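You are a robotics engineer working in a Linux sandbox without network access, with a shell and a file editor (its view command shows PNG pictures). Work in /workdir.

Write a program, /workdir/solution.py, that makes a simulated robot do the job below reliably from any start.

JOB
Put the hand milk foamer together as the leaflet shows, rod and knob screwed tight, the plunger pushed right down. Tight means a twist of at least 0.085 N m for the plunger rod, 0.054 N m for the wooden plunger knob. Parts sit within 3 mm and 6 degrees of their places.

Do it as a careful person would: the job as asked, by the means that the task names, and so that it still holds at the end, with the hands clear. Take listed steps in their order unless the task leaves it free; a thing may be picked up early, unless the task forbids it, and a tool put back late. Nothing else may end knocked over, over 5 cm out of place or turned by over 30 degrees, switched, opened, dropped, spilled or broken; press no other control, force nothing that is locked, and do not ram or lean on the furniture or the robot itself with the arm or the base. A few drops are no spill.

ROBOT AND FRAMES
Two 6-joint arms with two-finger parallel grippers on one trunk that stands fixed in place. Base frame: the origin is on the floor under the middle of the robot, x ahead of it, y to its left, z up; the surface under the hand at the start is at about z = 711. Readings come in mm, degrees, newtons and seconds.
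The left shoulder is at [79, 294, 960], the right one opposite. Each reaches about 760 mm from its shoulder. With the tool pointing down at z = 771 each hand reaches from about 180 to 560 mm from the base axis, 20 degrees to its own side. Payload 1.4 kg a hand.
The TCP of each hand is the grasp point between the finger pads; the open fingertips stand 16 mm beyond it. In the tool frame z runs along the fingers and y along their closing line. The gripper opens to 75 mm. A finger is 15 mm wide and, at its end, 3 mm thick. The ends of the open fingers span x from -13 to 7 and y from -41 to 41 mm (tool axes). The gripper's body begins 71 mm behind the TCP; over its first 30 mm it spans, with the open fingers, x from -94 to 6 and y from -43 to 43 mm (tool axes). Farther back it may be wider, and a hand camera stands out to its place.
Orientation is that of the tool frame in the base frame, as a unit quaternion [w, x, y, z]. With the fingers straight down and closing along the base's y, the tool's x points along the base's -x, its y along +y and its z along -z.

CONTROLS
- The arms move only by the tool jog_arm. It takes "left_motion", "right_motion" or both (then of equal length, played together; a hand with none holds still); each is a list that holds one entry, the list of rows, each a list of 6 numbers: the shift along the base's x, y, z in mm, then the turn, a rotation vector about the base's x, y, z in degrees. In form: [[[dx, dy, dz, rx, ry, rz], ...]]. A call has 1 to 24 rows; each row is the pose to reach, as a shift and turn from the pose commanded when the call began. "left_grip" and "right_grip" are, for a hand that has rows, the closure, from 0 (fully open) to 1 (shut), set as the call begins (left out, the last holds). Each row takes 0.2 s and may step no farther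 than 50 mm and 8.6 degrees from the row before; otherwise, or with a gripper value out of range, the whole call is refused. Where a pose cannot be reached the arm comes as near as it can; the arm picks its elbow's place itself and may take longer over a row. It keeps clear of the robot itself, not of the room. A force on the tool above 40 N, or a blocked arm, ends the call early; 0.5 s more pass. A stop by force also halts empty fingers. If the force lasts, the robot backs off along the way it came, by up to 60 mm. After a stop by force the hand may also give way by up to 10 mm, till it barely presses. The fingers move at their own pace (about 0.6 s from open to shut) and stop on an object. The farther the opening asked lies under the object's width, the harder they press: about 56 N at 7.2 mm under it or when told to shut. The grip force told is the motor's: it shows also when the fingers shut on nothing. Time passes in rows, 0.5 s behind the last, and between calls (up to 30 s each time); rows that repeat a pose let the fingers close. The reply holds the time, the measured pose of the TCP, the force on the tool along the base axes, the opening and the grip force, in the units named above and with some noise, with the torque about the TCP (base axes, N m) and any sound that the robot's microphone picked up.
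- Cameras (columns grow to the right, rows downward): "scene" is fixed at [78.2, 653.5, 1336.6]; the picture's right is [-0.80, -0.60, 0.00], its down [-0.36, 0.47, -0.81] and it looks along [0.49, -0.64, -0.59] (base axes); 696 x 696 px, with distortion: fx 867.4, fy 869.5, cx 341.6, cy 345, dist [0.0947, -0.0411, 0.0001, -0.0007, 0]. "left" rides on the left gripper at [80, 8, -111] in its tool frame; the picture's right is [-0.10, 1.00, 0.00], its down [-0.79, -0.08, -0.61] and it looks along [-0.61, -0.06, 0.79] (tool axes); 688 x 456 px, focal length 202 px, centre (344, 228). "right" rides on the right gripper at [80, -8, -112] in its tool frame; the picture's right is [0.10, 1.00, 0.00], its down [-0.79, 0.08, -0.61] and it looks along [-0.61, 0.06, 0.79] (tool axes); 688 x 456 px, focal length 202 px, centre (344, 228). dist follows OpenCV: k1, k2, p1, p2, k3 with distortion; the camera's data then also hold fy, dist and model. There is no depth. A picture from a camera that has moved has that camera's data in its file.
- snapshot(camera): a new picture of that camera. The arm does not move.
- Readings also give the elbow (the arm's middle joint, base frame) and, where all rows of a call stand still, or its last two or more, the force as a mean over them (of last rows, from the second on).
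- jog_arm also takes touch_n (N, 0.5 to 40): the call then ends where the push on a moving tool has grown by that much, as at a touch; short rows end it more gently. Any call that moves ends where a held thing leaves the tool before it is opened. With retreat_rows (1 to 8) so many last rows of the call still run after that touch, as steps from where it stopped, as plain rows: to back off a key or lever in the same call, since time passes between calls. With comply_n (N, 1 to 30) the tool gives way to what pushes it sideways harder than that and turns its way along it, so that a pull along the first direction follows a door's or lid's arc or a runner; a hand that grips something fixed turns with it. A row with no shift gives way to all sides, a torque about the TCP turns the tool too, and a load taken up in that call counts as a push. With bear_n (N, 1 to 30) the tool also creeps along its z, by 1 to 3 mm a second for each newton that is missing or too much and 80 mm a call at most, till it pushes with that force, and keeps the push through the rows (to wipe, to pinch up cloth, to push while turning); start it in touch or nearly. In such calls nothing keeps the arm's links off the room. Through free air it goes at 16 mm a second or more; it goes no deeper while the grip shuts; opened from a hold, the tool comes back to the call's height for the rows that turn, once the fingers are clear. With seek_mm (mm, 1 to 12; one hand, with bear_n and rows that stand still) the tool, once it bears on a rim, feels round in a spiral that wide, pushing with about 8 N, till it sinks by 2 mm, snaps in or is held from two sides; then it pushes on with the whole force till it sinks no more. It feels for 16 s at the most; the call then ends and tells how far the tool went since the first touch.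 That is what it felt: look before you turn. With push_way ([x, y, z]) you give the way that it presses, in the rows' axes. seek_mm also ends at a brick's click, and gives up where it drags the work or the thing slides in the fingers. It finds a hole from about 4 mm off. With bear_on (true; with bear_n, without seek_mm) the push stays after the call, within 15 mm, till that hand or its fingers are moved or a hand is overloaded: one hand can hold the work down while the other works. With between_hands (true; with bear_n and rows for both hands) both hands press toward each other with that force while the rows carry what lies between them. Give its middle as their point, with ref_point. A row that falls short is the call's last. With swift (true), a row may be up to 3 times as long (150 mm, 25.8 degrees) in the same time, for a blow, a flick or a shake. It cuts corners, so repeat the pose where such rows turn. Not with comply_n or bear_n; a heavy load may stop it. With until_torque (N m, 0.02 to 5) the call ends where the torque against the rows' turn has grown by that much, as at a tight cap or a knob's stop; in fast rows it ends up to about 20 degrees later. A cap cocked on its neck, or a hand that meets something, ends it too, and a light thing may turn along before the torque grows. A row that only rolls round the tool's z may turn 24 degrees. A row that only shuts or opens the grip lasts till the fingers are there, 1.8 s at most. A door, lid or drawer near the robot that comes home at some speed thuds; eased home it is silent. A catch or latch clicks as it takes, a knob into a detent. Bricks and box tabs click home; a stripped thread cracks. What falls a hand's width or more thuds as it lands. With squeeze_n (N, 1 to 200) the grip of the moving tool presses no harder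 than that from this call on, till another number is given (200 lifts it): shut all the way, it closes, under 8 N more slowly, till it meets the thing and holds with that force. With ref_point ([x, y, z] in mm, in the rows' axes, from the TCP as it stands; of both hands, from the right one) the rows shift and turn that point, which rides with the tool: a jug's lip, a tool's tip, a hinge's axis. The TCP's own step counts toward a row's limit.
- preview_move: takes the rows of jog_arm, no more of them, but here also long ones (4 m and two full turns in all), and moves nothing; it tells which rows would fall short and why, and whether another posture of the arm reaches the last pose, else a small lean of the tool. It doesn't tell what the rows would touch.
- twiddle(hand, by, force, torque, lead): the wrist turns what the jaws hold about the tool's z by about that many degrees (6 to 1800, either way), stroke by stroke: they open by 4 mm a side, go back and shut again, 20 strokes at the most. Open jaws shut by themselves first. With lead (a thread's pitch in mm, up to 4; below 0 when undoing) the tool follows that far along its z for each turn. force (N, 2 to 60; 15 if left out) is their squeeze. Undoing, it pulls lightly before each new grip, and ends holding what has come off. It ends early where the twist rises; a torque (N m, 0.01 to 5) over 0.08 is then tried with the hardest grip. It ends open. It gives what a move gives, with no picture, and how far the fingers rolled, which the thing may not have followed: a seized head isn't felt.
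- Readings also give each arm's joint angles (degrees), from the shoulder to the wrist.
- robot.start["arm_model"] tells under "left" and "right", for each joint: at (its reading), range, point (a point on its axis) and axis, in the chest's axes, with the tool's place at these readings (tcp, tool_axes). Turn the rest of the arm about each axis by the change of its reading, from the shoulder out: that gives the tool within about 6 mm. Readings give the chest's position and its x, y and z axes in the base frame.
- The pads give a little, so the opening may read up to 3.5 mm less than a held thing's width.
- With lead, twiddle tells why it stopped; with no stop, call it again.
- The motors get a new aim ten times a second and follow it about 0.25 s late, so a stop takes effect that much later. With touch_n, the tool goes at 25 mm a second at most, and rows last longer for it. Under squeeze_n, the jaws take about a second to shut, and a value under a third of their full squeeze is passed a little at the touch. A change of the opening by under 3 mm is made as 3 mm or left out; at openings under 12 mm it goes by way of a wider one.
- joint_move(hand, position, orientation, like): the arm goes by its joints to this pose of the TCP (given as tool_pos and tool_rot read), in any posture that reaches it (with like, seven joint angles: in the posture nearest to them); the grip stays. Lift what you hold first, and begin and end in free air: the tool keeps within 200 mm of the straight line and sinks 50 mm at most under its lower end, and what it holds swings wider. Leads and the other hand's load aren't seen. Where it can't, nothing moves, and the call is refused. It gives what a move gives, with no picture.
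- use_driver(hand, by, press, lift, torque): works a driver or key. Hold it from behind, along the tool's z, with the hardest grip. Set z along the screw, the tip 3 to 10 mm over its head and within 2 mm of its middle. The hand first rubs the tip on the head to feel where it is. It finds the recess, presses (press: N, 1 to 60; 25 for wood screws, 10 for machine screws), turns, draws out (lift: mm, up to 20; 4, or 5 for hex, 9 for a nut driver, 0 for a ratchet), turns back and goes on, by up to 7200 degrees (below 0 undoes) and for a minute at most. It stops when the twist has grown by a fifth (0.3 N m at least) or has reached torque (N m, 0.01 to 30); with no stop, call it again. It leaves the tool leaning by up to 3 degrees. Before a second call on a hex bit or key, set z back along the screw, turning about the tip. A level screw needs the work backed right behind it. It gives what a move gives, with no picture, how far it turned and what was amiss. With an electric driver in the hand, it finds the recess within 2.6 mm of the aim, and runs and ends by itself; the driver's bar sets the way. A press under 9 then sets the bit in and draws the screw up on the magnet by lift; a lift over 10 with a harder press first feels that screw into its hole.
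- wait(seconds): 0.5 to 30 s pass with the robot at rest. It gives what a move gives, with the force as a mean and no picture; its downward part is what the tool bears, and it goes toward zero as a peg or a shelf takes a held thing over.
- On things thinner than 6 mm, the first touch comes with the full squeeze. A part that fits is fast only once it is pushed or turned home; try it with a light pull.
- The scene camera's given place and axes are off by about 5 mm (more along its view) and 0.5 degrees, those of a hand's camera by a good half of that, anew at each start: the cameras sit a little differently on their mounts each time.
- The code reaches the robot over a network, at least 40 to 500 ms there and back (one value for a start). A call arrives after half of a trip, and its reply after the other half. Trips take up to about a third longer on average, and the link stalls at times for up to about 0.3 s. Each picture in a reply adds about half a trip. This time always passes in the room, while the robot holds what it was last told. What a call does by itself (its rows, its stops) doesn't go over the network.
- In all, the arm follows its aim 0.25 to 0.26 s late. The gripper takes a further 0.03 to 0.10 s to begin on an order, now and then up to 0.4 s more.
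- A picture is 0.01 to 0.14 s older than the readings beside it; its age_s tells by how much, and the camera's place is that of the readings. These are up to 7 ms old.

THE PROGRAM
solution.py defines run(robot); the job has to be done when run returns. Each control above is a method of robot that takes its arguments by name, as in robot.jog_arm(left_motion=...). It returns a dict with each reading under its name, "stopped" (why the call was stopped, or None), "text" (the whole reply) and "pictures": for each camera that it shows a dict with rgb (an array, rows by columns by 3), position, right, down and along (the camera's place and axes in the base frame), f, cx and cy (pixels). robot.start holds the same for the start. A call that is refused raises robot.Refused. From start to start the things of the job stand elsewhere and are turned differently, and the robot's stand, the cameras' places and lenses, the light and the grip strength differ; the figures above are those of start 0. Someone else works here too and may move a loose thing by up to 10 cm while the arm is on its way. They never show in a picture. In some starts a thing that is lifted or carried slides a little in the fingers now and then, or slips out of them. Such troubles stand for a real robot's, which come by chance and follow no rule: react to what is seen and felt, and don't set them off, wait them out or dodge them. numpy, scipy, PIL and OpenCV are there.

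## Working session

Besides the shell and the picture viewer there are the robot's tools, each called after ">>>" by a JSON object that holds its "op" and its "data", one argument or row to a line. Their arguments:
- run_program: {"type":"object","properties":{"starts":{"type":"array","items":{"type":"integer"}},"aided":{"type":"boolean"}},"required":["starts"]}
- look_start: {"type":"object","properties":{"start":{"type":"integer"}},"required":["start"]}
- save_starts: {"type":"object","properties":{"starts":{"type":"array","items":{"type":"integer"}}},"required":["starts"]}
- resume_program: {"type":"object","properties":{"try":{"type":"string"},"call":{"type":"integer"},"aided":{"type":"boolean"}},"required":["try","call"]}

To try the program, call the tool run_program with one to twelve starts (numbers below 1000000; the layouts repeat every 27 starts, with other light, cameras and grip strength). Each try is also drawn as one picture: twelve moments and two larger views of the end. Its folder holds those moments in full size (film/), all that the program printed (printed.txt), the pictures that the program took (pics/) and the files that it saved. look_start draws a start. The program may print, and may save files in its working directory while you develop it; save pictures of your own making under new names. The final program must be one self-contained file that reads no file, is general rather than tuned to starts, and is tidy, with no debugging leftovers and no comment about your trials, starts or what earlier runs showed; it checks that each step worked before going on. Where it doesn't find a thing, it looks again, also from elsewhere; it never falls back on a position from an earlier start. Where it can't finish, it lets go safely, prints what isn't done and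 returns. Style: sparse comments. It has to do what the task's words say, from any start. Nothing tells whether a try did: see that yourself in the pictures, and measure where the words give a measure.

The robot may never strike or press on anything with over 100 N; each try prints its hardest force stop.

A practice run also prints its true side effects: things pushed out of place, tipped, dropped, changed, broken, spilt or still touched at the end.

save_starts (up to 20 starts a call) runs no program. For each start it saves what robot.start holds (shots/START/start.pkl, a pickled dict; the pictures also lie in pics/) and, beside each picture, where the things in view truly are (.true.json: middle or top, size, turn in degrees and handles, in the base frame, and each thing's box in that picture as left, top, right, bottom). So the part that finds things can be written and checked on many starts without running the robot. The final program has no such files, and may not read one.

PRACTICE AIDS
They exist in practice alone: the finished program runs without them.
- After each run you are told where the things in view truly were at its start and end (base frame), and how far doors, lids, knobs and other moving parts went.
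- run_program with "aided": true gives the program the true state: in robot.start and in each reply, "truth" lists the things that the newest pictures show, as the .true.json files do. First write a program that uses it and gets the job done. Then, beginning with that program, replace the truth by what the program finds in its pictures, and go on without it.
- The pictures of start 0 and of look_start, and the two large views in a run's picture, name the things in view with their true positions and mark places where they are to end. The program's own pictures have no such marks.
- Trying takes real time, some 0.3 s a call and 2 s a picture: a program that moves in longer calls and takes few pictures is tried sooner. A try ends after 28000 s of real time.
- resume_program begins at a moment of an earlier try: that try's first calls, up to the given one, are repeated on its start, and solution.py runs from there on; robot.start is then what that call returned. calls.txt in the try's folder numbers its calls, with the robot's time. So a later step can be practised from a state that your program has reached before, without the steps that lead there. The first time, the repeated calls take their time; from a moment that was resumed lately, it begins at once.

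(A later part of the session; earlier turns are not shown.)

>>> {"op": "run_program", "data": {
  "starts": [204,206,208,209,210,211,213,214,215]
}}

```text
start 204: the program ran to its end; ended at 652 s after 291 calls; force stops 0; side effects: none; picture: runs/047_start204/film.png
truly, at the start (base frame, mm): copper beaker holder middle [540.0, 30.0, 758.0], turned 81.0 degrees; foamer beaker middle [569.0, 203.0, 768.0], turned -88.0 degrees; plunger foot plate middle [434.0, 83.0, 729.0], turned -28.0 degrees; black mesh disc middle [459.0, -95.0, 735.0], turned -87.0 degrees; blue spacer middle [509.0, 185.0, 716.0], turned -141.0 degrees; red mesh disc middle [464.0, -187.0, 735.0], turned -87.0 degrees; copper foamer lid middle [424.0, 256.0, 724.0], turned -140.0 degrees; plunger rod middle [565.0, -62.0, 783.0], turned -90.0 degrees; wooden plunger knob middle [436.0, -291.0, 723.0], turned 68.0 degrees; rod stand middle [565.0, -62.0, 722.0], turned -90.0 degrees; disc rest middle [462.0, -141.0, 726.0], turned -87.0 degrees; leaflet middle [754.0, 88.0, 844.0], turned -90.0 degrees; pebble middle [588.0, -150.0, 797.0], turned -4.0 degrees; pebble middle [610.0, -143.0, 798.0], turned -12.0 degrees; pebble middle [574.0, -169.0, 798.0], turned -61.0 degrees; pebble middle [588.0, -210.0, 797.0], turned -70.0 degrees
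truly, at the end (base frame, mm): copper beaker holder middle [441.0, -386.0, 758.0], turned 106.0 degrees; foamer beaker middle [445.0, -402.0, 773.0], turned -173.0 degrees; plunger foot plate middle [430.0, 83.0, 729.0], turned -28.0 degrees; black mesh disc middle [431.0, 83.0, 722.0], turned -35.0 degrees; red mesh disc middle [430.0, 83.0, 737.0], turned -136.0 degrees; copper foamer lid middle [424.0, 256.0, 724.0], turned -140.0 degrees; plunger rod middle [533.0, -19.0, 777.0], turned -67.0 degrees; wooden plunger knob middle [436.0, -291.0, 723.0], turned 68.0 degrees; pebble middle [574.0, -192.0, 798.0], turned 42.0 degrees; pebble middle [588.0, -210.0, 797.0], turned -70.0 degrees; disc rest middle [462.0, -141.0, 726.0], turned -87.0 degrees; pebble middle [574.0, -169.0, 798.0], turned -61.0 degrees; pebble middle [610.0, -218.0, 797.0], turned -75.0 degrees; bamboo plant middle [630.0, -187.0, 1018.0], turned -80.0 degrees; pebble middle [588.0, -150.0, 797.0], turned -4.0 degrees; pebble middle [632.0, -210.0, 798.0], turned -47.0 degrees
Setback: the right hand was stopped on its way
Setback: the holder slipped out of the fingers
Setback: the right hand was stopped on its way
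Setback: the rod slipped out of the fingers
Setback: no hand can get at the rod
Setback: no hand can get at the rod
Setback: no hand can get at the rod
Setback: no hand can get at the rod
Giving up: no hand can get at the rod. Not done: the rod on the stud; screwing the rod tight; the plunger in the beaker; the lid over the rod; the knob on the rod; screwing the knob tight

start 206: the program ran to its end; ended at 1494 s after 762 calls; force stops 0; side effects: none; picture: runs/047_start206/film.png
truly, at the start (base frame, mm): copper beaker holder middle [574.0, -12.0, 758.0], turned -41.0 degrees; foamer beaker middle [591.0, 104.0, 768.0], turned -24.0 degrees; plunger foot plate middle [421.0, -24.0, 729.0], turned 98.0 degrees; black mesh disc middle [451.0, -105.0, 735.0], turned -92.0 degrees; blue spacer middle [480.0, 47.0, 716.0], turned -100.0 degrees; red mesh disc middle [447.0, -197.0, 735.0], turned -92.0 degrees; copper foamer lid middle [425.0, 143.0, 724.0], turned -115.0 degrees; plunger rod middle [565.0, -112.0, 783.0], turned -90.0 degrees; wooden plunger knob middle [454.0, -349.0, 723.0], turned -94.0 degrees; disc rest middle [449.0, -151.0, 726.0], turned -92.0 degrees; pebble middle [574.0, -219.0, 798.0], turned -61.0 degrees; pebble middle [574.0, -242.0, 798.0], turned 42.0 degrees; pebble middle [588.0, -200.0, 797.0], turned -4.0 degrees; bamboo plant middle [630.0, -237.0, 1018.0], turned -80.0 degrees; pebble middle [588.0, -260.0, 797.0], turned -70.0 degrees; pebble middle [610.0, -193.0, 798.0], turned -12.0 degrees
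truly, at the end (base frame, mm): copper beaker holder middle [530.0, 201.0, 758.0], turned -20.0 degrees; foamer beaker middle [512.0, 207.0, 774.0], turned -16.0 degrees; red mesh disc middle [512.0, 207.0, 747.0], turned -83.0 degrees; copper foamer lid middle [512.0, 207.0, 836.0], turned -92.0 degrees; plunger rod middle [513.0, 206.0, 816.0], turned -30.0 degrees; wooden plunger knob middle [513.0, 206.0, 887.0], turned -21.0 degrees; pebble middle [574.0, -242.0, 798.0], turned 42.0 degrees; pebble middle [588.0, -260.0, 797.0], turned -70.0 degrees; disc rest middle [449.0, -152.0, 726.0], turned -92.0 degrees; pebble middle [610.0, -268.0, 797.0], turned -75.0 degrees; bamboo plant middle [630.0, -237.0, 1018.0], turned -80.0 degrees; pebble middle [632.0, -260.0, 798.0], turned -47.0 degrees; pebble middle [610.0, -193.0, 798.0], turned -12.0 degrees; pebble middle [646.0, -242.0, 798.0], turned 54.0 degrees; rod stand middle [563.0, -112.0, 722.0], turned -90.0 degrees
Setback: the right hand was stopped on its way
Setback: the plate slipped out of the fingers
The foamer is put together.

start 208: the program ran to its end; ended at 1095 s after 644 calls; force stops 0; side effects: none; picture: runs/047_start208/film.png
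truly, at the start (base frame, mm): copper beaker holder middle [576.0, 56.0, 758.0], turned -16.0 degrees; foamer beaker middle [572.0, 219.0, 768.0], turned 118.0 degrees; plunger foot plate middle [441.0, 99.0, 729.0], turned -90.0 degrees; black mesh disc middle [456.0, -52.0, 735.0], turned -86.0 degrees; blue spacer middle [384.0, -168.0, 716.0], turned 138.0 degrees; red mesh disc middle [462.0, -143.0, 735.0], turned -86.0 degrees; copper foamer lid middle [471.0, 196.0, 724.0], turned 79.0 degrees; plunger rod middle [549.0, -36.0, 783.0], turned -112.0 degrees; wooden plunger knob middle [395.0, -219.0, 723.0], turned -106.0 degrees; disc rest middle [459.0, -97.0, 726.0], turned -86.0 degrees; pebble middle [588.0, -150.0, 797.0], turned -4.0 degrees; bamboo plant middle [630.0, -187.0, 1018.0], turned -80.0 degrees; pebble middle [610.0, -143.0, 798.0], turned -12.0 degrees; pebble middle [610.0, -218.0, 797.0], turned -75.0 degrees; rod stand middle [549.0, -36.0, 722.0], turned -112.0 degrees; pebble middle [632.0, -150.0, 798.0], turned -73.0 degrees
truly, at the end (base frame, mm): copper beaker holder middle [428.0, 260.0, 758.0], turned 10.0 degrees; foamer beaker middle [411.0, 258.0, 774.0], turned 117.0 degrees; red mesh disc middle [410.0, 257.0, 747.0], turned 75.0 degrees; copper foamer lid middle [410.0, 258.0, 836.0], turned 63.0 degrees; plunger rod middle [410.0, 257.0, 816.0], turned 76.0 degrees; wooden plunger knob middle [410.0, 257.0, 887.0], turned 23.0 degrees; bamboo plant middle [630.0, -187.0, 1018.0], turned -80.0 degrees; disc rest middle [459.0, -98.0, 726.0], turned -87.0 degrees; pebble middle [588.0, -150.0, 797.0], turned -4.0 degrees; pebble middle [610.0, -143.0, 798.0], turned -12.0 degrees; pebble middle [632.0, -150.0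, 798.0], turned -73.0 degrees; pebble middle [646.0, -169.0, 797.0], turned 15.0 degrees
The foamer is put together.

start 209: the program ran to its end; ended at 1254 s after 697 calls; force stops 0; side effects: none; picture: runs/047_start209/film.png
truly, at the start (base frame, mm): copper beaker holder middle [584.0, 96.0, 758.0], turned -70.0 degrees; foamer beaker middle [561.0, 216.0, 768.0], turned -12.0 degrees; plunger foot plate middle [422.0, 58.0, 729.0], turned -63.0 degrees; black mesh disc middle [450.0, -40.0, 735.0], turned -81.0 degrees; blue spacer middle [486.0, 40.0, 716.0], turned -29.0 degrees; red mesh disc middle [464.0, -131.0, 735.0], turned -81.0 degrees; copper foamer lid middle [448.0, 192.0, 724.0], turned -82.0 degrees; plunger rod middle [558.0, -31.0, 783.0], turned -113.0 degrees; wooden plunger knob middle [469.0, -204.0, 723.0], turned -93.0 degrees; disc rest middle [457.0, -85.0, 726.0], turned -81.0 degrees; pebble middle [588.0, -210.0, 797.0], turned -70.0 degrees; rod stand middle [558.0, -31.0, 722.0], turned -113.0 degrees; pebble middle [574.0, -192.0, 798.0], turned 42.0 degrees; pebble middle [610.0, -218.0, 797.0], turned -75.0 degrees; pebble middle [574.0, -169.0, 798.0], turned -61.0 degrees; bamboo plant middle [630.0, -187.0, 1018.0], turned -80.0 degrees
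truly, at the end (base frame, mm): copper beaker holder middle [424.0, -367.0, 758.0], turned -98.0 degrees; foamer beaker middle [426.0, -349.0, 774.0], turned -88.0 degrees; black mesh disc middle [426.0, -350.0, 732.0], turned -39.0 degrees; blue spacer middle [426.0, -350.0, 740.0], turned 42.0 degrees; red mesh disc middle [426.0, -349.0, 747.0], turned -38.0 degrees; copper foamer lid middle [426.0, -349.0, 836.0], turned -143.0 degrees; plunger rod middle [426.0, -349.0, 816.0], turned -51.0 degrees; wooden plunger knob middle [426.0, -349.0, 887.0], turned 44.0 degrees; pebble middle [574.0, -192.0, 798.0], turned 42.0 degrees; pebble middle [588.0, -210.0, 797.0], turned -70.0 degrees; pebble middle [574.0, -169.0, 798.0], turned -61.0 degrees; pebble middle [610.0, -218.0, 797.0], turned -75.0 degrees; bamboo plant middle [630.0, -187.0, 1018.0], turned -80.0 degrees; pebble middle [588.0, -150.0, 797.0], turned -4.0 degrees; pebble middle [632.0, -210.0, 798.0], turned -47.0 degrees; disc rest middle [457.0, -85.0, 726.0], turned -81.0 degrees
The foamer is put together.

start 210: the program ran to its end; ended at 1253 s after 722 calls; force stops 0; side effects: none; picture: runs/047_start210/film.png
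truly, at the start (base frame, mm): copper beaker holder middle [501.0, -67.0, 758.0], turned -31.0 degrees; foamer beaker middle [507.0, 131.0, 768.0], turned -123.0 degrees; plunger foot plate middle [389.0, 17.0, 729.0], turned 157.0 degrees; black mesh disc middle [398.0, -131.0, 735.0], turned -90.0 degrees; blue spacer middle [347.0, -65.0, 716.0], turned -53.0 degrees; red mesh disc middle [398.0, -223.0, 735.0], turned -90.0 degrees; copper foamer lid middle [405.0, 157.0, 724.0], turned 126.0 degrees; plunger rod middle [515.0, -162.0, 783.0], turned -90.0 degrees; wooden plunger knob middle [368.0, -331.0, 723.0], turned -166.0 degrees; disc rest middle [398.0, -177.0, 726.0], turned -90.0 degrees; pebble middle [560.0, -243.0, 798.0], turned -12.0 degrees; rod stand middle [515.0, -162.0, 722.0], turned -90.0 degrees; bamboo plant middle [580.0, -287.0, 1018.0], turned -80.0 degrees; pebble middle [538.0, -310.0, 797.0], turned -70.0 degrees; pebble middle [582.0, -250.0, 798.0], turned -73.0 degrees; pebble middle [560.0, -318.0, 797.0], turned -75.0 degrees
truly, at the end (base frame, mm): copper beaker holder middle [375.0, -436.0, 758.0], turned -104.0 degrees; foamer beaker middle [378.0, -419.0, 774.0], turned 129.0 degrees; black mesh disc middle [378.0, -419.0, 732.0], turned -22.0 degrees; red mesh disc middle [378.0, -420.0, 747.0], turned -169.0 degrees; copper foamer lid middle [378.0, -419.0, 836.0], turned 59.0 degrees; plunger rod middle [378.0, -420.0, 816.0], turned -50.0 degrees; wooden plunger knob middle [378.0, -420.0, 887.0], turned -149.0 degrees; pebble middle [524.0, -292.0, 798.0], turned 42.0 degrees; pebble middle [538.0, -310.0, 797.0], turned -70.0 degrees; pebble middle [524.0, -269.0, 798.0], turned -61.0 degrees; bamboo plant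 middle [580.0, -287.0, 1018.0], turned -80.0 degrees; pebble middle [560.0, -318.0, 797.0], turned -75.0 degrees; pebble middle [538.0, -250.0, 797.0], turned -4.0 degrees; disc rest middle [398.0, -177.0, 726.0], turned -90.0 degrees; pebble middle [582.0, -310.0, 798.0], turned -47.0 degrees; pebble middle [560.0, -243.0, 798.0], turned -12.0 degrees
Setback: the lid is not where it was
The foamer is put together.

start 211: the program ran to its end; ended at 1243 s after 704 calls; force stops 0; side effects: none; picture: runs/047_start211/film.png
truly, at the start (base frame, mm): copper beaker holder middle [526.0, 43.0, 758.0], turned 107.0 degrees; foamer beaker middle [537.0, 159.0, 768.0], turned -39.0 degrees; plunger foot plate middle [358.0, 58.0, 729.0], turned -117.0 degrees; black mesh disc middle [410.0, -82.0, 735.0], turned -103.0 degrees; blue spacer middle [501.0, -75.0, 716.0], turned 141.0 degrees; red mesh disc middle [390.0, -172.0, 735.0], turned -103.0 degrees; copper foamer lid middle [423.0, 152.0, 724.0], turned -111.0 degrees; plunger rod middle [560.0, -69.0, 783.0], turned -108.0 degrees; wooden plunger knob middle [411.0, -333.0, 723.0], turned -133.0 degrees; disc rest middle [400.0, -127.0, 726.0], turned -103.0 degrees; pebble middle [524.0, -219.0, 798.0], turned -61.0 degrees; pebble middle [524.0, -242.0, 798.0], turned 42.0 degrees; pebble middle [538.0, -200.0, 797.0], turned -4.0 degrees; bamboo plant middle [580.0, -237.0, 1018.0], turned -80.0 degrees; pebble middle [538.0, -260.0, 797.0], turned -70.0 degrees; pebble middle [560.0, -193.0, 798.0], turned -12.0 degrees
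truly, at the end (base frame, mm): copper beaker holder middle [395.0, -413.0, 758.0], turned 45.0 degrees; foamer beaker middle [382.0, -425.0, 774.0], turned -78.0 degrees; red mesh disc middle [381.0, -425.0, 747.0], turned -132.0 degrees; copper foamer lid middle [382.0, -425.0, 836.0], turned 174.0 degrees; plunger rod middle [381.0, -425.0, 816.0], turned -107.0 degrees; wooden plunger knob middle [381.0, -425.0, 887.0], turned -85.0 degrees; pebble middle [524.0, -219.0, 798.0], turned -61.0 degrees; bamboo plant middle [580.0, -237.0, 1018.0], turned -80.0 degrees; pebble middle [538.0, -200.0, 797.0], turned -4.0 degrees; pebble middle [582.0, -260.0, 798.0], turned -47.0 degrees; pebble middle [560.0, -193.0, 798.0], turned -12.0 degrees; disc rest middle [399.0, -127.0, 726.0], turned -102.0 degrees; pebble middle [596.0, -242.0, 798.0], turned 54.0 degrees; pebble middle [582.0, -200.0, 798.0], turned -73.0 degrees; pebble middle [596.0, -219.0, 797.0], turned 15.0 degrees
Setback: the lid slipped out of the fingers
The foamer is put together.

start 213: the program ran to its end; ended at 1217 s after 683 calls; force stops 0; side effects: none; picture: runs/047_start213/film.png
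truly, at the start (base frame, mm): copper beaker holder middle [553.0, 66.0, 758.0], turned 18.0 degrees; foamer beaker middle [539.0, 216.0, 768.0], turned 44.0 degrees; plunger foot plate middle [431.0, 27.0, 729.0], turned 159.0 degrees; black mesh disc middle [482.0, -89.0, 735.0], turned -93.0 degrees; blue spacer middle [610.0, -35.0, 716.0], turned -160.0 degrees; red mesh disc middle [476.0, -181.0, 735.0], turned -93.0 degrees; copper foamer lid middle [435.0, 206.0, 724.0], turned 179.0 degrees; plunger rod middle [556.0, -101.0, 783.0], turned -82.0 degrees; wooden plunger knob middle [470.0, -287.0, 723.0], turned 82.0 degrees; disc rest middle [479.0, -135.0, 726.0], turned -93.0 degrees; pebble middle [574.0, -219.0, 798.0], turned -61.0 degrees; pebble middle [588.0, -200.0, 797.0], turned -4.0 degrees; pebble middle [574.0, -242.0, 798.0], turned 42.0 degrees; rod stand middle [556.0, -101.0, 722.0], turned -82.0 degrees; pebble middle [610.0, -193.0, 798.0], turned -12.0 degrees; bamboo plant middle [630.0, -237.0, 1018.0], turned -80.0 degrees
truly, at the end (base frame, mm): copper beaker holder middle [438.0, -400.0, 758.0], turned -32.0 degrees; foamer beaker middle [422.0, -390.0, 774.0], turned -65.0 degrees; plunger foot plate middle [422.0, -391.0, 739.0], turned -132.0 degrees; black mesh disc middle [422.0, -390.0, 732.0], turned -70.0 degrees; blue spacer middle [423.0, -391.0, 740.0], turned -1.0 degrees; red mesh disc middle [422.0, -391.0, 747.0], turned -77.0 degrees; copper foamer lid middle [422.0, -390.0, 836.0], turned 108.0 degrees; plunger rod middle [422.0, -391.0, 816.0], turned -24.0 degrees; wooden plunger knob middle [422.0, -391.0, 887.0], turned 149.0 degrees; pebble middle [574.0, -242.0, 798.0], turned 42.0 degrees; pebble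 middle [588.0, -260.0, 797.0], turned -70.0 degrees; pebble middle [574.0, -219.0, 798.0], turned -61.0 degrees; pebble middle [610.0, -268.0, 797.0], turned -75.0 degrees; bamboo plant middle [630.0, -237.0, 1018.0], turned -80.0 degrees; pebble middle [588.0, -200.0, 797.0], turned -4.0 degrees; disc rest middle [479.0, -135.0, 726.0], turned -94.0 degrees
The foamer is put together.

start 214: the program ran to its end; ended at 1410 s after 799 calls; force stops 0; side effects: none; picture: runs/047_start214/film.png
truly, at the start (base frame, mm): copper beaker holder middle [614.0, 87.0, 758.0], turned 176.0 degrees; foamer beaker middle [644.0, 207.0, 768.0], turned 20.0 degrees; plunger foot plate middle [493.0, 164.0, 729.0], turned 94.0 degrees; black mesh disc middle [509.0, 20.0, 735.0], turned -97.0 degrees; blue spacer middle [523.0, 96.0, 716.0], turned 126.0 degrees; red mesh disc middle [499.0, -71.0, 735.0], turned -97.0 degrees; copper foamer lid middle [511.0, 276.0, 724.0], turned 50.0 degrees; plunger rod middle [618.0, -4.0, 783.0], turned -97.0 degrees; wooden plunger knob middle [495.0, -149.0, 723.0], turned -162.0 degrees; disc rest middle [504.0, -25.0, 726.0], turned -97.0 degrees; pebble middle [638.0, -160.0, 797.0], turned -70.0 degrees
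truly, at the end (base frame, mm): copper beaker holder middle [468.0, -301.0, 758.0], turned 115.0 degrees; foamer beaker middle [475.0, -316.0, 774.0], turned -61.0 degrees; red mesh disc middle [474.0, -317.0, 747.0], turned -61.0 degrees; copper foamer lid middle [474.0, -316.0, 836.0], turned -82.0 degrees; plunger rod middle [474.0, -317.0, 816.0], turned -14.0 degrees; wooden plunger knob middle [474.0, -317.0, 887.0], turned -88.0 degrees; pebble middle [624.0, -142.0, 798.0], turned 42.0 degrees; pebble middle [638.0, -160.0, 797.0], turned -69.0 degrees
Setback: the right hand was stopped on its way
Setback: the holder slipped out of the fingers
Setback: the lid is not where it was
The foamer is put together.

start 215: the program ran to its end; ended at 243 s after 125 calls; force stops 0; side effects: none; picture: runs/047_start215/film.png
truly, at the start (base frame, mm): copper beaker holder middle [633.0, 48.0, 758.0], turned -65.0 degrees; foamer beaker middle [576.0, 207.0, 768.0], turned -121.0 degrees; plunger foot plate middle [488.0, 117.0, 729.0], turned -111.0 degrees; black mesh disc middle [486.0, -31.0, 735.0], turned -90.0 degrees; blue spacer middle [537.0, 34.0, 716.0], turned 59.0 degrees; red mesh disc middle [486.0, -123.0, 735.0], turned -90.0 degrees; copper foamer lid middle [486.0, 251.0, 724.0], turned -2.0 degrees; plunger rod middle [613.0, -61.0, 783.0], turned -89.0 degrees; wooden plunger knob middle [496.0, -188.0, 723.0], turned -88.0 degrees; disc rest middle [486.0, -77.0, 726.0], turned -90.0 degrees; pebble middle [624.0, -169.0, 798.0], turned -61.0 degrees; pebble middle [624.0, -192.0, 798.0], turned 42.0 degrees; pebble middle [638.0, -150.0, 797.0], turned -4.0 degrees; pebble middle [638.0, -210.0, 797.0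], turned -70.0 degrees; bamboo plant middle [680.0, -187.0, 1018.0], turned -80.0 degrees; pebble middle [660.0, -143.0, 798.0], turned -12.0 degrees
truly, at the end (base frame, mm): copper beaker holder middle [636.0, 33.0, 758.0], turned -64.0 degrees; foamer beaker middle [576.0, 207.0, 768.0], turned -121.0 degrees; plunger foot plate middle [488.0, 117.0, 729.0], turned -111.0 degrees; black mesh disc middle [486.0, -31.0, 735.0], turned -90.0 degrees; blue spacer middle [537.0, 34.0, 716.0], turned 59.0 degrees; red mesh disc middle [486.0, -123.0, 735.0], turned -90.0 degrees; copper foamer lid middle [486.0, 251.0, 724.0], turned -2.0 degrees; plunger rod middle [613.0, -61.0, 783.0], turned -89.0 degrees; wooden plunger knob middle [496.0, -188.0, 723.0], turned -88.0 degrees; pebble middle [624.0, -192.0, 798.0], turned 42.0 degrees; pebble middle [638.0, -210.0, 797.0], turned -70.0 degrees; pebble middle [624.0, -169.0, 798.0], turned -61.0 degrees; pebble middle [660.0, -218.0, 797.0], turned -75.0 degrees; disc rest middle [486.0, -77.0, 726.0], turned -90.0 degrees; bamboo plant middle [680.0, -187.0, 1018.0], turned -80.0 degrees
Setback: the holder is still too far away
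Setback: the holder is still too far away
Setback: the holder is still too far away
Setback: the holder is still too far away
Giving up: the holder is still too far away. Not done: setting out the holder; the beaker in the holder; setting out the foot plate; the black disc on the stud; the spacer on the stud; the red disc on the stud; the rod on the stud; screwing the rod tight; the plunger in the beaker; the lid over the rod; the knob on the rod; screwing the knob tight
```

```bash
cd /workdir; ls runs/047_start204 runs/047_start215; head -c 1500 runs/047_start204/calls.txt; grep -n -i "reach" runs/047_start*/calls.txt | head -20
```

```text
runs/047_start204:
calls.txt
film
film.png
pics
printed.txt
solution.py

runs/047_start215:
calls.txt
film
film.png
pics
printed.txt
solution.py
1 3.1 s jog_arm
2 6.7 s jog_arm
3 6.9 s snapshot
4 11.0 s jog_arm
5 11.3 s snapshot
6 15.7 s jog_arm
7 15.9 s snapshot
8 20.1 s jog_arm
9 24.6 s jog_arm
10 24.8 s snapshot
11 28.9 s jog_arm
12 29.1 s snapshot
13 33.5 s jog_arm
14 33.7 s snapshot
15 37.9 s jog_arm
16 69.4 s jog_arm
17 73.0 s jog_arm
18 73.2 s snapshot
19 75.9 s jog_arm
20 76.2 s snapshot
21 79.0 s jog_arm
22 79.3 s snapshot
23 80.8 s jog_arm
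24 83.3 s jog_arm
25 83.5 s snapshot
26 88.0 s jog_arm
27 89.2 s jog_arm
28 91.8 s jog_arm
29 97.5 s jog_arm
30 99.1 s jog_arm
31 103.5 s jog_arm
32 103.8 s snapshot
33 107.9 s jog_arm
34 108.2 s snapshot
35 112.5 s jog_arm
36 112.7 s snapshot
37 116.8 s jog_arm
38 121.2 s jog_arm
39 121.5 s snapshot
40 125.7 s jog_arm
41 126.0 s snapshot
42 130.4 s jog_arm
43 130.6 s snapshot
44 134.7 s jog_arm
45 170.3 s jog_arm
46 175.0 s jog_arm
47 175.3 s snapshot
48 177.7 s jog_arm
49 177.9 s snapshot
50 180.5 s jog_arm
51 180.7 s snapshot
52 183.2 s jog_arm
53 183.5 s snapshot
54 185.9 s jog_arm
55 186.2 s snapshot
56 187.7 s jog_arm
57 190.3 s jog_arm
58 190.6 s snapshot
59 197.1 s jog_arm
60 200.2 s jog_arm
61 200.6 s snapshot
62 203.2 s jog_arm
63 203.5 s snapshot
64 204.0 s snapshot
65 206.4 s jog_arm
66 207.5 s jog_arm
67 210.1 s jog_arm
68 210.3 s snapshot
69 222.3 s jog_arm
70 223.4 s jog_arm
71 229.2 s jog_arm
72 229.4 s snapshot
73 232.1 s jog_arm
74 232.3 s snapshot
75 234.8 s jog_arm
76 235.1 s snapshot
77 237.6 s jog_arm
78 237.8 s snapshot
79 240.5 s jog_arm
80 240.8 s 
```

View /workdir/runs/047_start204/film.png

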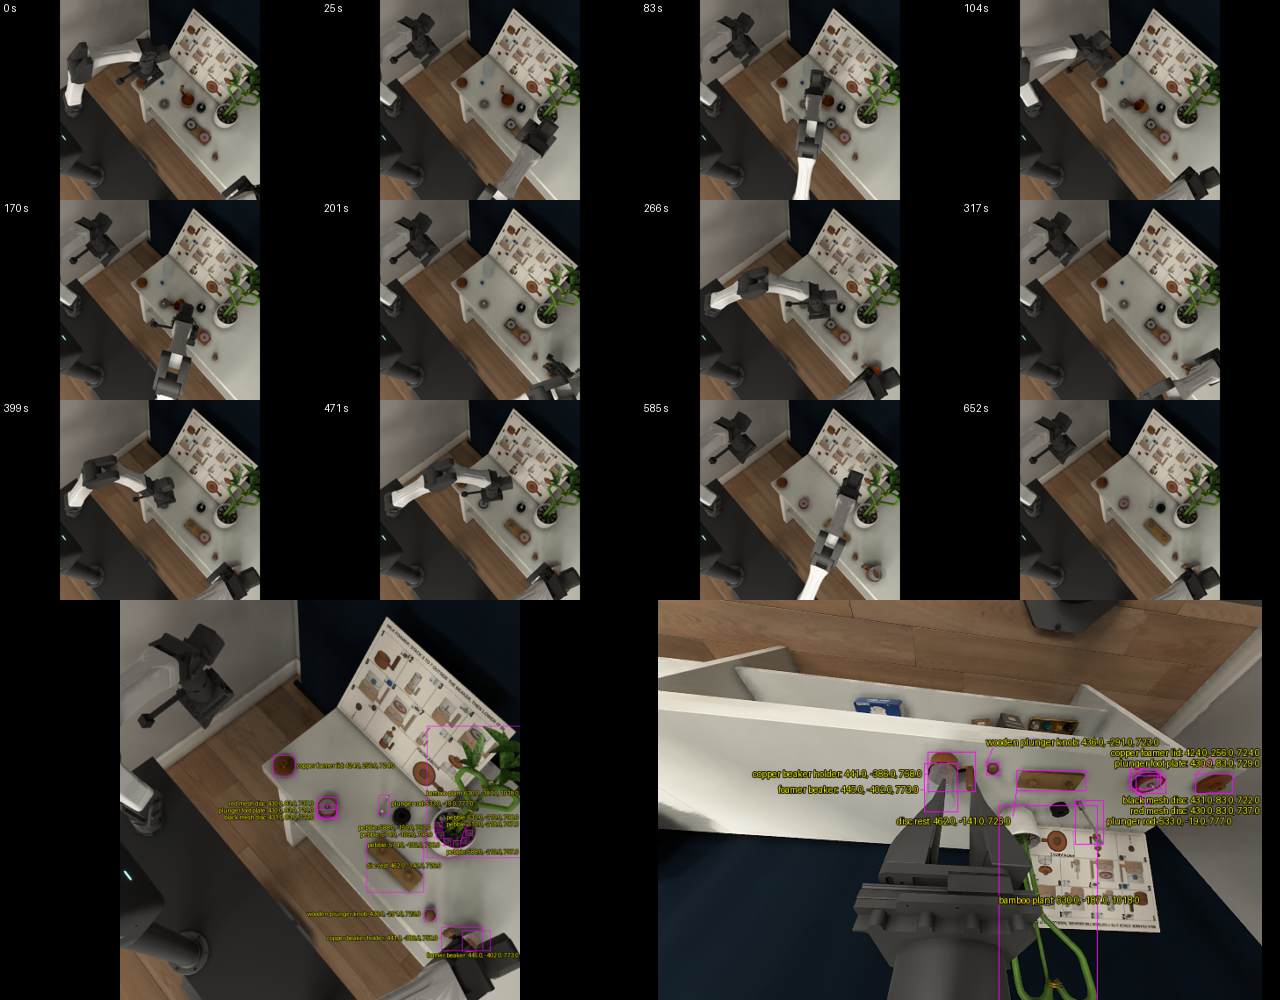

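View /workdir/runs/047_start215/film.png

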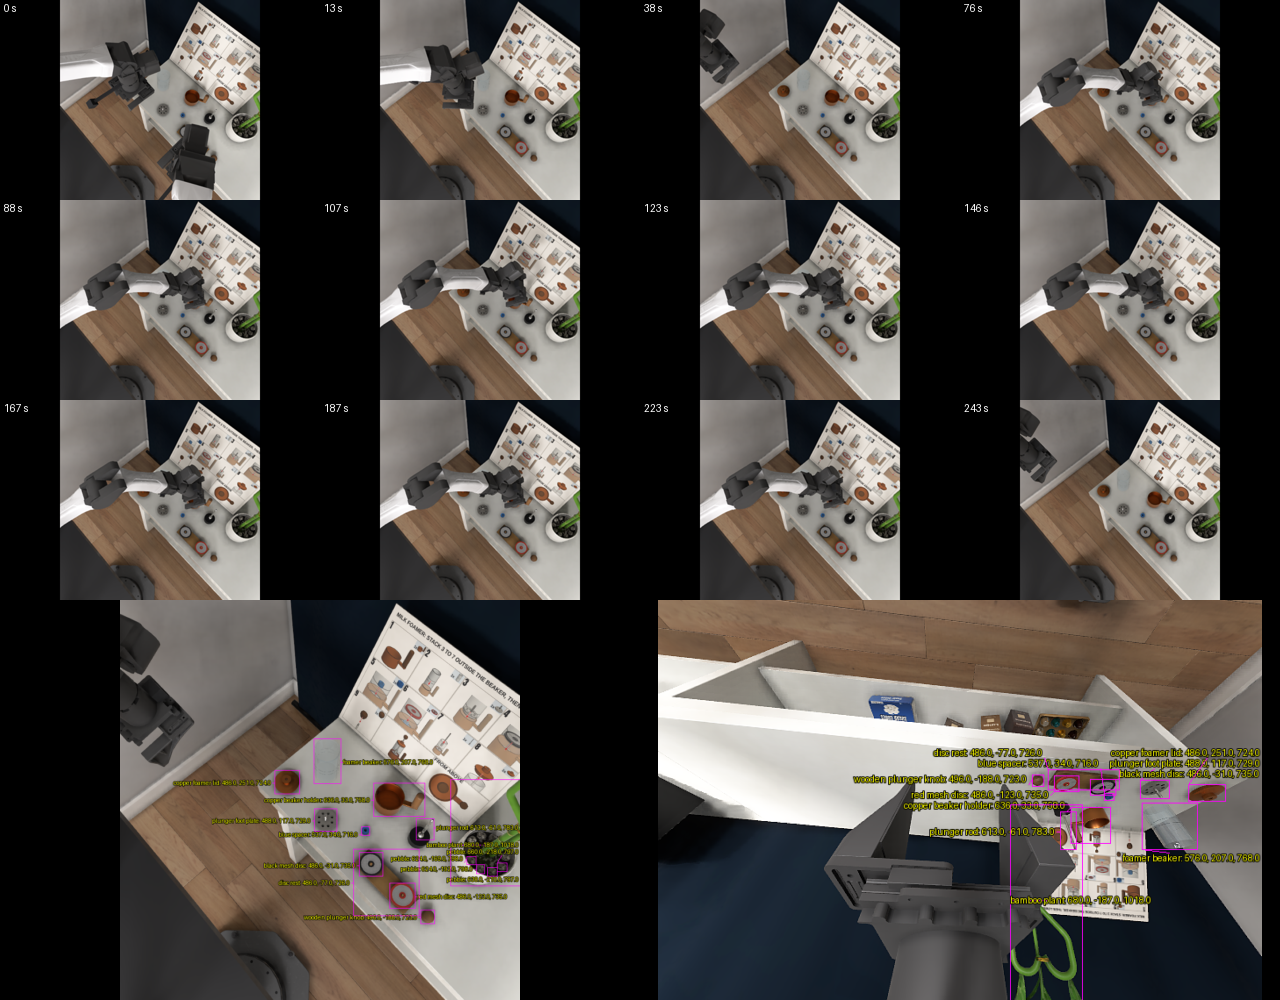

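```bash
cd /workdir; tail -50 runs/047_start204/calls.txt | tr '\n' ';'; ls runs/047_start204/pics | tail -30 | tr '\n' ' '; cat dev/fake.py; cat src/e_finder.py
```

```text
242 549.5 s snapshot;243 552.3 s jog_arm;244 552.6 s snapshot;245 555.0 s jog_arm;246 557.2 s jog_arm;247 559.3 s jog_arm;248 559.6 s snapshot;249 562.0 s jog_arm;250 564.1 s jog_arm;251 566.3 s jog_arm;252 568.4 s jog_arm;253 570.6 s jog_arm;254 570.8 s snapshot;255 573.3 s jog_arm;256 573.5 s snapshot;257 574.9 s jog_arm;258 577.5 s jog_arm;259 577.7 s snapshot;260 584.7 s jog_arm;261 584.9 s snapshot;262 587.3 s jog_arm;263 587.5 s snapshot;264 590.1 s jog_arm;265 590.4 s snapshot;266 593.0 s jog_arm;267 593.3 s snapshot;268 595.7 s jog_arm;269 596.0 s snapshot;270 598.0 s jog_arm;271 600.5 s jog_arm;272 600.8 s snapshot;273 603.9 s jog_arm;274 605.1 s jog_arm;275 607.6 s jog_arm;276 613.4 s jog_arm;277 615.5 s jog_arm;278 619.9 s jog_arm;279 620.2 s snapshot;280 624.3 s jog_arm;281 624.5 s snapshot;282 629.1 s jog_arm;283 629.3 s snapshot;284 633.5 s jog_arm;285 638.0 s jog_arm;286 638.2 s snapshot;287 642.4 s jog_arm;288 642.6 s snapshot;289 647.1 s jog_arm;290 647.4 s snapshot;291 651.5 s jog_arm;288_right.json 288_right.png 290_right.json 290_right.png 293_right.json 293_right.png 296_right.json 296_right.png 298_right.json 298_right.png 300_right.json 300_right.png 302_right.json 302_right.png 304_right.json 304_right.png 307_right.json 307_right.png 315_left.json 315_left.png 317_left.json 317_left.png 319_left.json 319_left.png 322_right.json 322_right.png 324_right.json 324_right.png 326_right.json 326_right.png """offline planning test with an ideal robot: python3 dev/fake.py 0,1,2 [v]"""
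import sys,pickle,json,glob,time,os,subprocess
os.chdir('/workdir'); src=''.join(open(f).read() for f in sorted(glob.glob(os.environ.get('SRC','src')+'/*.py')))+open('dev/harness.py').read()
exec(compile(src,'sol','exec'))
V=len(sys.argv)>2
def truth_of(s):
    t={}
    for k in (s+27,s):
        for f in glob.glob(f'shots/{k}/pics/*.true.json'):
            j=json.load(open(f)); j=j['things'] if isinstance(j,dict) else j
            for x in j: t[x['name']]=x
    return t
class R:
    Refused=KeyboardInterrupt
    def __init__(s,n): s.start=pickle.load(open(f'shots/{n}/start.pkl','rb')); s.truth=truth_of(n); s.n=0; s.t=0
def follow(s,way,*a,**k):
    if k.get('width'): s.width=k['width']
    w=JOB.world
    if w.group(s) and len(way)>3:
        b=JOB.hands.held; L=inverse(s.pose())@b.pose(); qs=[s.q]+list(way)
        X=np.array([(s.pose(q)@L)[:3,3] for a,c in zip(qs,qs[1:]) for q in np.linspace(a,c,5)]); d=norm(np.diff(X,axis=0),axis=1); ins=np.minimum(X[1:,0]-w.front,w.left_end-X[1:,1])
        EXPO[:]+=[d.sum(),d@(ins<10),d@(X[1:,2]-TABLE>70),d@(X[1:,2]-TABLE>130)]
        if d@(ins<10)>20: OUT.append('EDGE%d'%ins.min())
    s.q=way[-1]; return True
def inch(s,at,shift,turn=(0,0,0),**k):
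    H=JOB.hands
    if H.held and H.held.name in THREADS and JOB.world[FITS[H.held.name].target].known:
        f=FITS[H.held.name]; p=H.held.seen_from(JOB.world[f.target])
        if norm(p[:2])<5: shift=np.r_[shift[:2],max(shift[2],f.seat-p[2])]
    q=s.solve(shifted(s.pose(),shift))
    if q is None: raise Trouble('inch')
    s.q=q
def grip(s,width,**k): s.width=width
def shut(s,arm,part,width,sq): arm.width=width
Arm.follow,Arm.inch,Arm.grip,Arm.lean,Hands.shut=follow,inch,grip,lambda *a,**k:0,shut
Arm.picture=lambda s:type("P",(),dict(maps={}))()
def look(s,arm,*a,**k):
    for b in s.present(): b.match=1.; b.score=.5
World.look=look; World.snap=lambda *a,**k:None; World.compare=lambda *a:(0,1); World.calibrate=lambda *a:0
def survey(s):
    w=s.world; t=w.robot.truth
    if 'bamboo plant' not in t: t['bamboo plant']=dict(centre=PLANTS[N%27])
    s.tour(LOOKOUTS[0])
    init_from_truth(w,t); w.fixtures={'trunk':w.fixtures['trunk']}
    if not w['stand'].known: w['stand'].put(None,shifted(w['rod'].pose(),-6*UP),np.ones(6))
    w['rod'].put(w['stand'],frame(6*UP),np.ones(6))
    for a in w.arms: a.torque=np.array([0,0,.2])
    x,y=t['bamboo plant']['centre'][:2]; w.fixtures['plant']=PLANT,frame([x-float(os.environ.get("PX",4)),y+float(os.environ.get("PY",4)),TABLE])
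    Finder.table_beyond=staticmethod(lambda p,line,way: (line[0,0]-(x-250)-3) if way[0] else (y+487-3-line[0,1]))
    s.find_bounds([]); s.find_rest()
Finder.survey=survey
PLANTS={20:(630,-187),25:(680,-137),26:(680,-187)}
_take,_down,_sweep,_bring=Hands.take,Hands.set_down,Hands.sweep,Hands.bring
def take(s,b,e): _take(s,b,e); way=s.way; OUT.append(f'{b.name[:3]}{"H" if way.part.name=="handle" else ""}:{way.arm.side[0].upper()}{way.pitch}/{way.merit:.0f}')
def down(s,spots): b=s.held; _down(s,spots); OUT.append('>(%d,%d)'%tuple(b.point()[:2]))
def sweep(s,*a): r=_sweep(s,*a); OUT.append(f'~{r[1].side[0]}{r[0]}p{180-tilt(r.grip):.0f}' if r else '~NONE'); return r
Hands.take,Hands.set_down,Hands.sweep=take,down,sweep
for N in (range(27) if sys.argv[1]=='all' else eval('['+sys.argv[1]+']')):
    OUT=[]; EXPO=np.zeros(4); t0=time.time(); JOB=Job(R(N))
    try:
        for label,f,*a in JOB.steps(): f(*a)
        JOB.leave()
    except Trouble as e:
        OUT.append(f'FAIL {label}: {e}')
        if V: print(_tb.format_exc()[-600:])
    print(N,' '.join(OUT),EXPO.round(),f'[{time.time()-t0:.0f}s]',flush=True)


# ---------------------------------------------------------------- finding things

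# Two sets of poses from which the left hand sees the table: position, yaw and pitch. The right hand mirrors them.
LOOKOUTS = ((((400, 230, 960), -15, 25), ((380, 170, 960), -45, 10), ((380, 300, 960), 20, 30)),
            (((440, 300, 950), -35, 15), ((440, 90, 950), -10, 15), ((430, 160, 950), 35, 15)))
PEG_HEIGHT, STAND_FLOOR = 22.0, 6.0
PLANT = Lathe((0, 0), (56, 0), (56, 90), (30, 90), (30, 250), (75, 250), (75, 380), (100, 380), (100, 620), (0, 620))
PEG = Lathe((0, 0), (6, 0), (6, 32), (0, 32))
# The tilts at which things come to rest when they fall over; the holder leans toward its handle.
FALLEN = {'holder': (38,), 'beaker': (90,), 'plate': (90,), 'spacer': (90,), 'rod': (92.5,), 'knob': (60, 90)}
TIPPED = 20


class Finder:
    def __init__(self, world):
        self.world, self.calibrated = world, False

    def tour(self, lookouts):
        """Pictures of the whole table, each with the arm and the posture that it was taken at."""
        w, views = self.world, []
        for arm in w.arms:
            w.make_room(arm)
            for (x, y, z), yaw, pitch in lookouts:
                w.travel(arm, frame([x, y * arm.sign, z], attitude(yaw * arm.sign, pitch)), ALOFT)
                views.append((arm, arm.q, arm.picture()))
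            if not self.calibrated:
                w.calibrate(arm, [picture for owner, _, picture in views if owner is arm])
        w.park(w.right)
        self.calibrated = True
        self.replay(views, w.snap)
        return views

    def replay(self, views, use):
        now = [(arm, arm.q) for arm in self.world.arms]
        for arm, q, picture in views:
            arm.moved_to(q)
            use(arm, picture=picture)
            picture.maps.clear()
        for arm, q in now:
            arm.moved_to(q)

    def scan(self, pictures, body, xs, ys, z, lie=np.eye(4)):
        """The best score for a thing on a grid at the height z, and its pose there; lie is its pose on a grid point."""
        w, lying = self.world, lie[2, 2] < 0.99
        spots = box_points(xs, ys, [z]).reshape(len(xs), len(ys), 3)
        total, weight = np.zeros((2, len(xs), len(ys)))
        for picture in pictures:
            free = w.mask(picture, body, w.fixtures['rest']) if lying else w.mask(picture, body)
            score, shown = np.zeros((2, len(xs), len(ys)))
            for i, j in itertools.product(range(0, len(xs), 30), range(0, len(ys), 30)):
                cell = np.s_[i:i + 30, j:j + 30]
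                X = spots[cell].reshape(-1, 3)
                if picture.shows(carry(inverse(picture.camera), X)).any():
                    rated = w.rate(picture, body, shifted(lie, X.mean(0)) @ inverse(body.pose()), X - X.mean(0), free)
                    if lying and body is w['rod']:
                        rated = rated[0] * self.evenness(picture, X, lie), rated[1]
                    score[cell], shown[cell] = np.reshape(rated, (2, *score[cell].shape))
            shown *= shown > 0.3
            total += shown * (score + cv2.dilate(score, np.ones((5, 5))) * (len(pictures) > 1))
            weight += shown
        merit = (total / np.maximum(weight, 0.6 * min(len(pictures), 3)) / min(len(pictures), 2)).ravel()
        spots = spots.reshape(-1, 3)
        if z < TABLE + 5:
            merit[(w.gaps(body, spots) < -8) | lying & (w.inside(spots) < 10)] = 0
        return merit.max(), shifted(lie, spots[merit.argmax()])

    @staticmethod
    def evenness(picture, spots, lie):
        """How much alike the table is on the two sides of a rod that lies at each spot; along a mere edge it is not."""
        lines = (spots[:, None] + carry(lie, box_points([0], [y], range(10, 130, 22))) for y in (-16, 16))
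        left, right = (sample(picture.soft, picture.project(carry(inverse(picture.camera), X))) for X in lines)
        return np.exp(-np.median(np.abs(left - right).max(2), 1) / 40)

    def falls(self, body):
        """The poses, relative to a point on the table, in which a thing may lie if it has fallen over."""
        length = max(b.seen_from(body)[2] + b.shape.height for b in self.world.group(body))
        return [body.resting(leaning(yaw, tilt)) for tilt in FALLEN.get(body.name, ())
                for yaw in range(0, 360, 6 if length > 100 else 10)]

    def locate(self, pictures, body, least, near=None, dropped=False):
        """Searches for a thing, and puts it there if it scores well enough."""
        w, handle = self.world, self.world['handle']
        low, high, step = np.array([w.front, -480]), np.array([w.back, w.left_end]), 3.0
        if near is not None:
            low, high, step = np.maximum(low, near[:2] - 130), np.minimum(high, near[:2] + 130), 2.0
        xs, ys = (np.arange(a, b, step) for a, b in zip(low, high))
        before = body.known, handle.known
        body.known, handle.known = True, handle.known and body is not handle.parent
        grids = [] if dropped and body is w['rod'] else [(xs, ys, TABLE)]
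        if 'disc' in body.name:
            grids.append((xs, ys, TABLE + PEG_HEIGHT))
        if body is w['rod']:
            x, y, z = w['stand'].point(STAND_FLOOR)
            grids.append((x + np.arange(-6, 7, 2), y + np.arange(-6, 7, 2), z))
        found = [self.scan(pictures, body, *grid) for grid in grids]
        handle.known = before[1]
        found += [self.scan(pictures, body, xs, ys, TABLE, lie) for lie in (self.falls(body) if dropped else ())]
        score, T = max(found, key=lambda case: case[0])
        body.known = before[0]
        if score > least:
            self.place(body, T)
            if body is w['holder'] and body.tilt() < TIPPED:
                self.find_handle(pictures)
        return score > least

    @staticmethod
    def place(body, T):
        if T[2, 2] > 0.99:
            body.put(None, T, [3, 3, 0.1 if T[2, 3] == TABLE else 0.5, 0.1, 0.1, 3])
        else:
            body.put(None, T, [3, 3, 0.3, 0.25, 0.25, 0])
            body.loosen([0, 0, 0, 0, 0, 4], body.shape.height / 2 * UP)

    def inspect(self, body):
        """Tells how a small thing lies, from its outline in several pictures taken near by."""
        if body.name not in ('spacer', 'knob'):
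            return
        w, lies, eyes = self.world, [np.eye(4)] + self.falls(body), [np.zeros(3)]
        spot, scores = np.r_[body.point(body.shape.height / 2)[:2], TABLE], np.zeros(len(lies))
        views = [(merit, arm, T) for arm, pitch in itertools.product(w.arms, (0, 20, 45))
                 for merit, T in w.stances(arm, spot, hold(45, pitch), (0, 10), width=FULL_WIDTH)]
        for _ in range(4 if views else 0):
            _, arm, T = max(views, key=lambda v: v[0] + norm(eyes - (v[2] @ v[1].mount)[:3, 3], axis=1).min() / 4)
            w.make_room(arm)
            w.travel(arm, T, width=FULL_WIDTH)
            picture, span = w.look(arm, body), np.arange(-6, 6.1, 0.5)
            spot[:2], shifts = body.point(body.shape.height / 2)[:2], box_points(span, span, [0])
            for i, lie in enumerate(lies):
                score = w.rate(picture, body, shifted(lie, spot) @ inverse(body.pose()), shifts, picture.free)[0]
                body.put(None, shifted(lie, spot + shifts[score.argmax()]), [1, 1, 0.3, 0.1, 0.1, 0.1])
                scores[i] += score.max() * (w.measure(arm, picture, body, learn=False) or 0)
            eyes.append(picture.camera[:3, 3])
            self.place(body, shifted(lies[scores.argmax()], spot))

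    def find_handle(self, pictures):
        w, cup, handle = self.world, self.world['holder'], self.world['handle']
        handle.put(cup, frame([HANDLE_OUT, 0, 0]), [1, 0.1, 1, 0, 0, 0])
        merit = []
        for angle in range(0, 360, 30):
            move = turned(np.eye(4), rot(angle * UP), cup.point())
            out = (move @ handle.pose() - cup.pose())[:3, 3]
            shifts = np.array([rot(a * UP) @ out - out for a in range(-15, 15, 2)])
            rated = [w.rate(p, handle, move, shifts, p.free) for p in pictures]
            merit += list(sum(score * shown for score, shown in rated) / (0.5 + sum(shown for _, shown in rated)))
        cup.move(turned(np.eye(4), rot((2 * np.argmax(merit) - 15) * UP), cup.point()))

    @staticmethod
    def find_mouth(pictures, beaker):
        """Turns a lying beaker end for end if need be: at its mouth only one wall tints the view."""
        ends, votes = box_points((-14, 0, 14), (-14, 0, 14), (0, beaker.shape.height)).reshape(9, 2, 3), 0
        for p in pictures:
            T = inverse(p.camera) @ beaker.pose()
            X = carry(T, ends)
            red, _, blue = np.moveaxis(sample(p.soft, p.project(X)) + 4, 2, 0)
            foot, top = np.median(np.log(blue / red), 0)
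            votes += p.shows(X).all() * np.abs(unit(X[4]) @ T[:3, 2]).min() ** 2 * np.clip(foot - top, -0.03, 0.03)
        if votes < 0:
            beaker.move(turned(np.eye(4), rot(180 * UP), beaker.point(beaker.shape.height / 2)))

    def find_plant(self, pictures):
        """Finds the potted plant by the near side of its stems."""
        spots = box_points(np.arange(450, 800, 4), np.arange(-500, 500, 4), [TABLE])
        green = count = 0
        for p in pictures:
            X = carry(inverse(p.camera), spots[:, None] + box_points([-12], [0], np.arange(80, 160, 8)))
            green += np.sum(p.shows(X) * p.at(cv2.GaussianBlur(p.paint('green'), (0, 0), 2), p.project(X)), 1)
            count += p.shows(X).sum(1)
        merit = green / FULL / (count + 10)
        if merit.max() > 0.2:
            self.world.fixtures['plant'] = PLANT, frame(spots[merit.argmax()])

    @staticmethod
    def table_beyond(pictures, line, way):
        """How far the table top goes on from a line of points on it: to the first long edge in the pictures."""
        offsets, votes = np.arange(-8, 130, 2.0), 0
        for p in pictures:
            X = carry(inverse(p.camera), line + offsets[:, None, None] * way)
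            grey, shown = sample(p.soft, p.project(X)).mean(2), p.shows(X)
            steps = np.array([np.median(step[both]) if both.sum() > 30 else 0
                              for step, both in zip(grey[3:] - grey[:-3], shown[3:] & shown[:-3])])
            votes += np.clip(steps, -10, 10)
        votes = np.abs(votes)
        return offsets[np.argmax(votes > 0.8 * votes.max())] + 3 if votes.max() > 15 else 0.0

    def find_bounds(self, pictures):
        w = self.world
        corners = np.array([b.point() + side * b.shape.radius for b in w.present() if not b.parent for side in (-1, 1)])
        (front, right, _), (back, left, _) = corners.min(0), corners.max(0)
        line = np.linspace([front, right - 150, TABLE], [front, left, TABLE], 120)
        w.front = front - self.table_beyond(pictures, line, [-1, 0, 0])
        line = np.linspace([w.front + 10, left, TABLE], [back, left, TABLE], 80)
        w.left_end = left + self.table_beyond(pictures, line, [0, 1, 0])
        w.back = max([back] + [T[0, 3] for _, T in w.fixtures.values()])
        w.fixtures['back'] = Block([0, -600, 0], [100, 600, 300]), frame([w.back + 25, 0, TABLE], rot([0, 15, 0]))

    def find_rest(self):
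        w = self.world
        black, red = (w[name].point() * [1, 1, 0] + TABLE * UP for name in ('black disc', 'red disc'))
        board = frame((black + red) / 2, swing(np.array([1.0, 0, 0]), unit(black - red)))
        w.fixtures.update({'rest': (Block([-82, -27, 0], [82, 27, 12]), board),
                           'black peg': (PEG, frame(black)), 'red peg': (PEG, frame(red))})

    def search(self, bodies, dropped=False):
        """Looks all over the table for things, and again from elsewhere for those not found."""
        w = self.world
        for lookouts in LOOKOUTS:
            views = self.tour(lookouts)
            pictures = [picture for _, _, picture in views]
            if 'plant' not in w.fixtures:
                self.find_plant(pictures)
            for body in bodies:
                if not body.known:
                    self.locate(pictures, body, 0.15, dropped=dropped)
            self.replay(views, w.look)
            missing = [body.name for body in bodies if not body.known]
            if not missing:
                return pictures
        raise Trouble(f'the {" and the ".join(missing)} cannot be seen on the table')

    def survey(self):
        w = self.world
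        w['rod'].put(w['stand'], frame(STAND_FLOOR * UP), [0.5, 0.5, 0.3, 1.5, 1.5, 0])
        pictures = self.search([b for b in w.things.values() if b.name not in ('handle', 'rod')])
        self.find_bounds(pictures)
        self.find_rest()

    def find(self, body):
        if not body.known:
            pictures = self.search([body], dropped=True)
            if body.name == 'beaker' and body.tilt() > TIPPED:
                self.find_mouth(pictures, body)
            self.inspect(body)

    def confirm(self, arm, body):
        """Looks at a standing thing. Raises Moved if it is not where it was, having found it again if it can."""
        w, root = self.world, body.root()
        for _ in range(2):
            picture = w.look(arm, root)
            if root.score is None or w.match(root) > (FOUND if root.score > SEEN else SURE):
                return
            root.jolt(2)
        if root.tilt() < TIPPED and self.locate([picture], root, max(0.25, 1.3 * root.score), root.point()):
            w.look(arm, root)
        elif root.score > 1.5 * SEEN:
            return
        else:
            root.known = False
        raise Moved(f'the {root.name} is not where it was')

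    def confirm_seat(self, body):
        """Sees that a thing sits where it was put; if that is in doubt, also that it stands nowhere else."""
        w, sightings = self.world, []
        nearest = min(w.arms, key=lambda arm: norm(arm.pose()[:3, 3] - body.point()))

        def look(arm, picture):
            w.look(arm, picture=picture)
            sightings.append(w.match(body))

        for _ in range(2):
            self.confirm(nearest, body)
            sightings.append(w.match(body))
            if sightings[-1] > SURE:
                return
            body.jolt(2.5)
        views = self.tour(LOOKOUTS[0])
        self.replay(views, look)
        pictures, unseen = [picture for _, _, picture in views], max(sightings) < FOUND
        if sorted(sightings)[-2] < SURE and self.locate(pictures, body, 0.25, dropped=unseen):
            body.known = False
            raise Moved(f'the {body.name} has come off')
        if unseen:
            raise Trouble(f'the {body.name} cannot be seen in its place')
```

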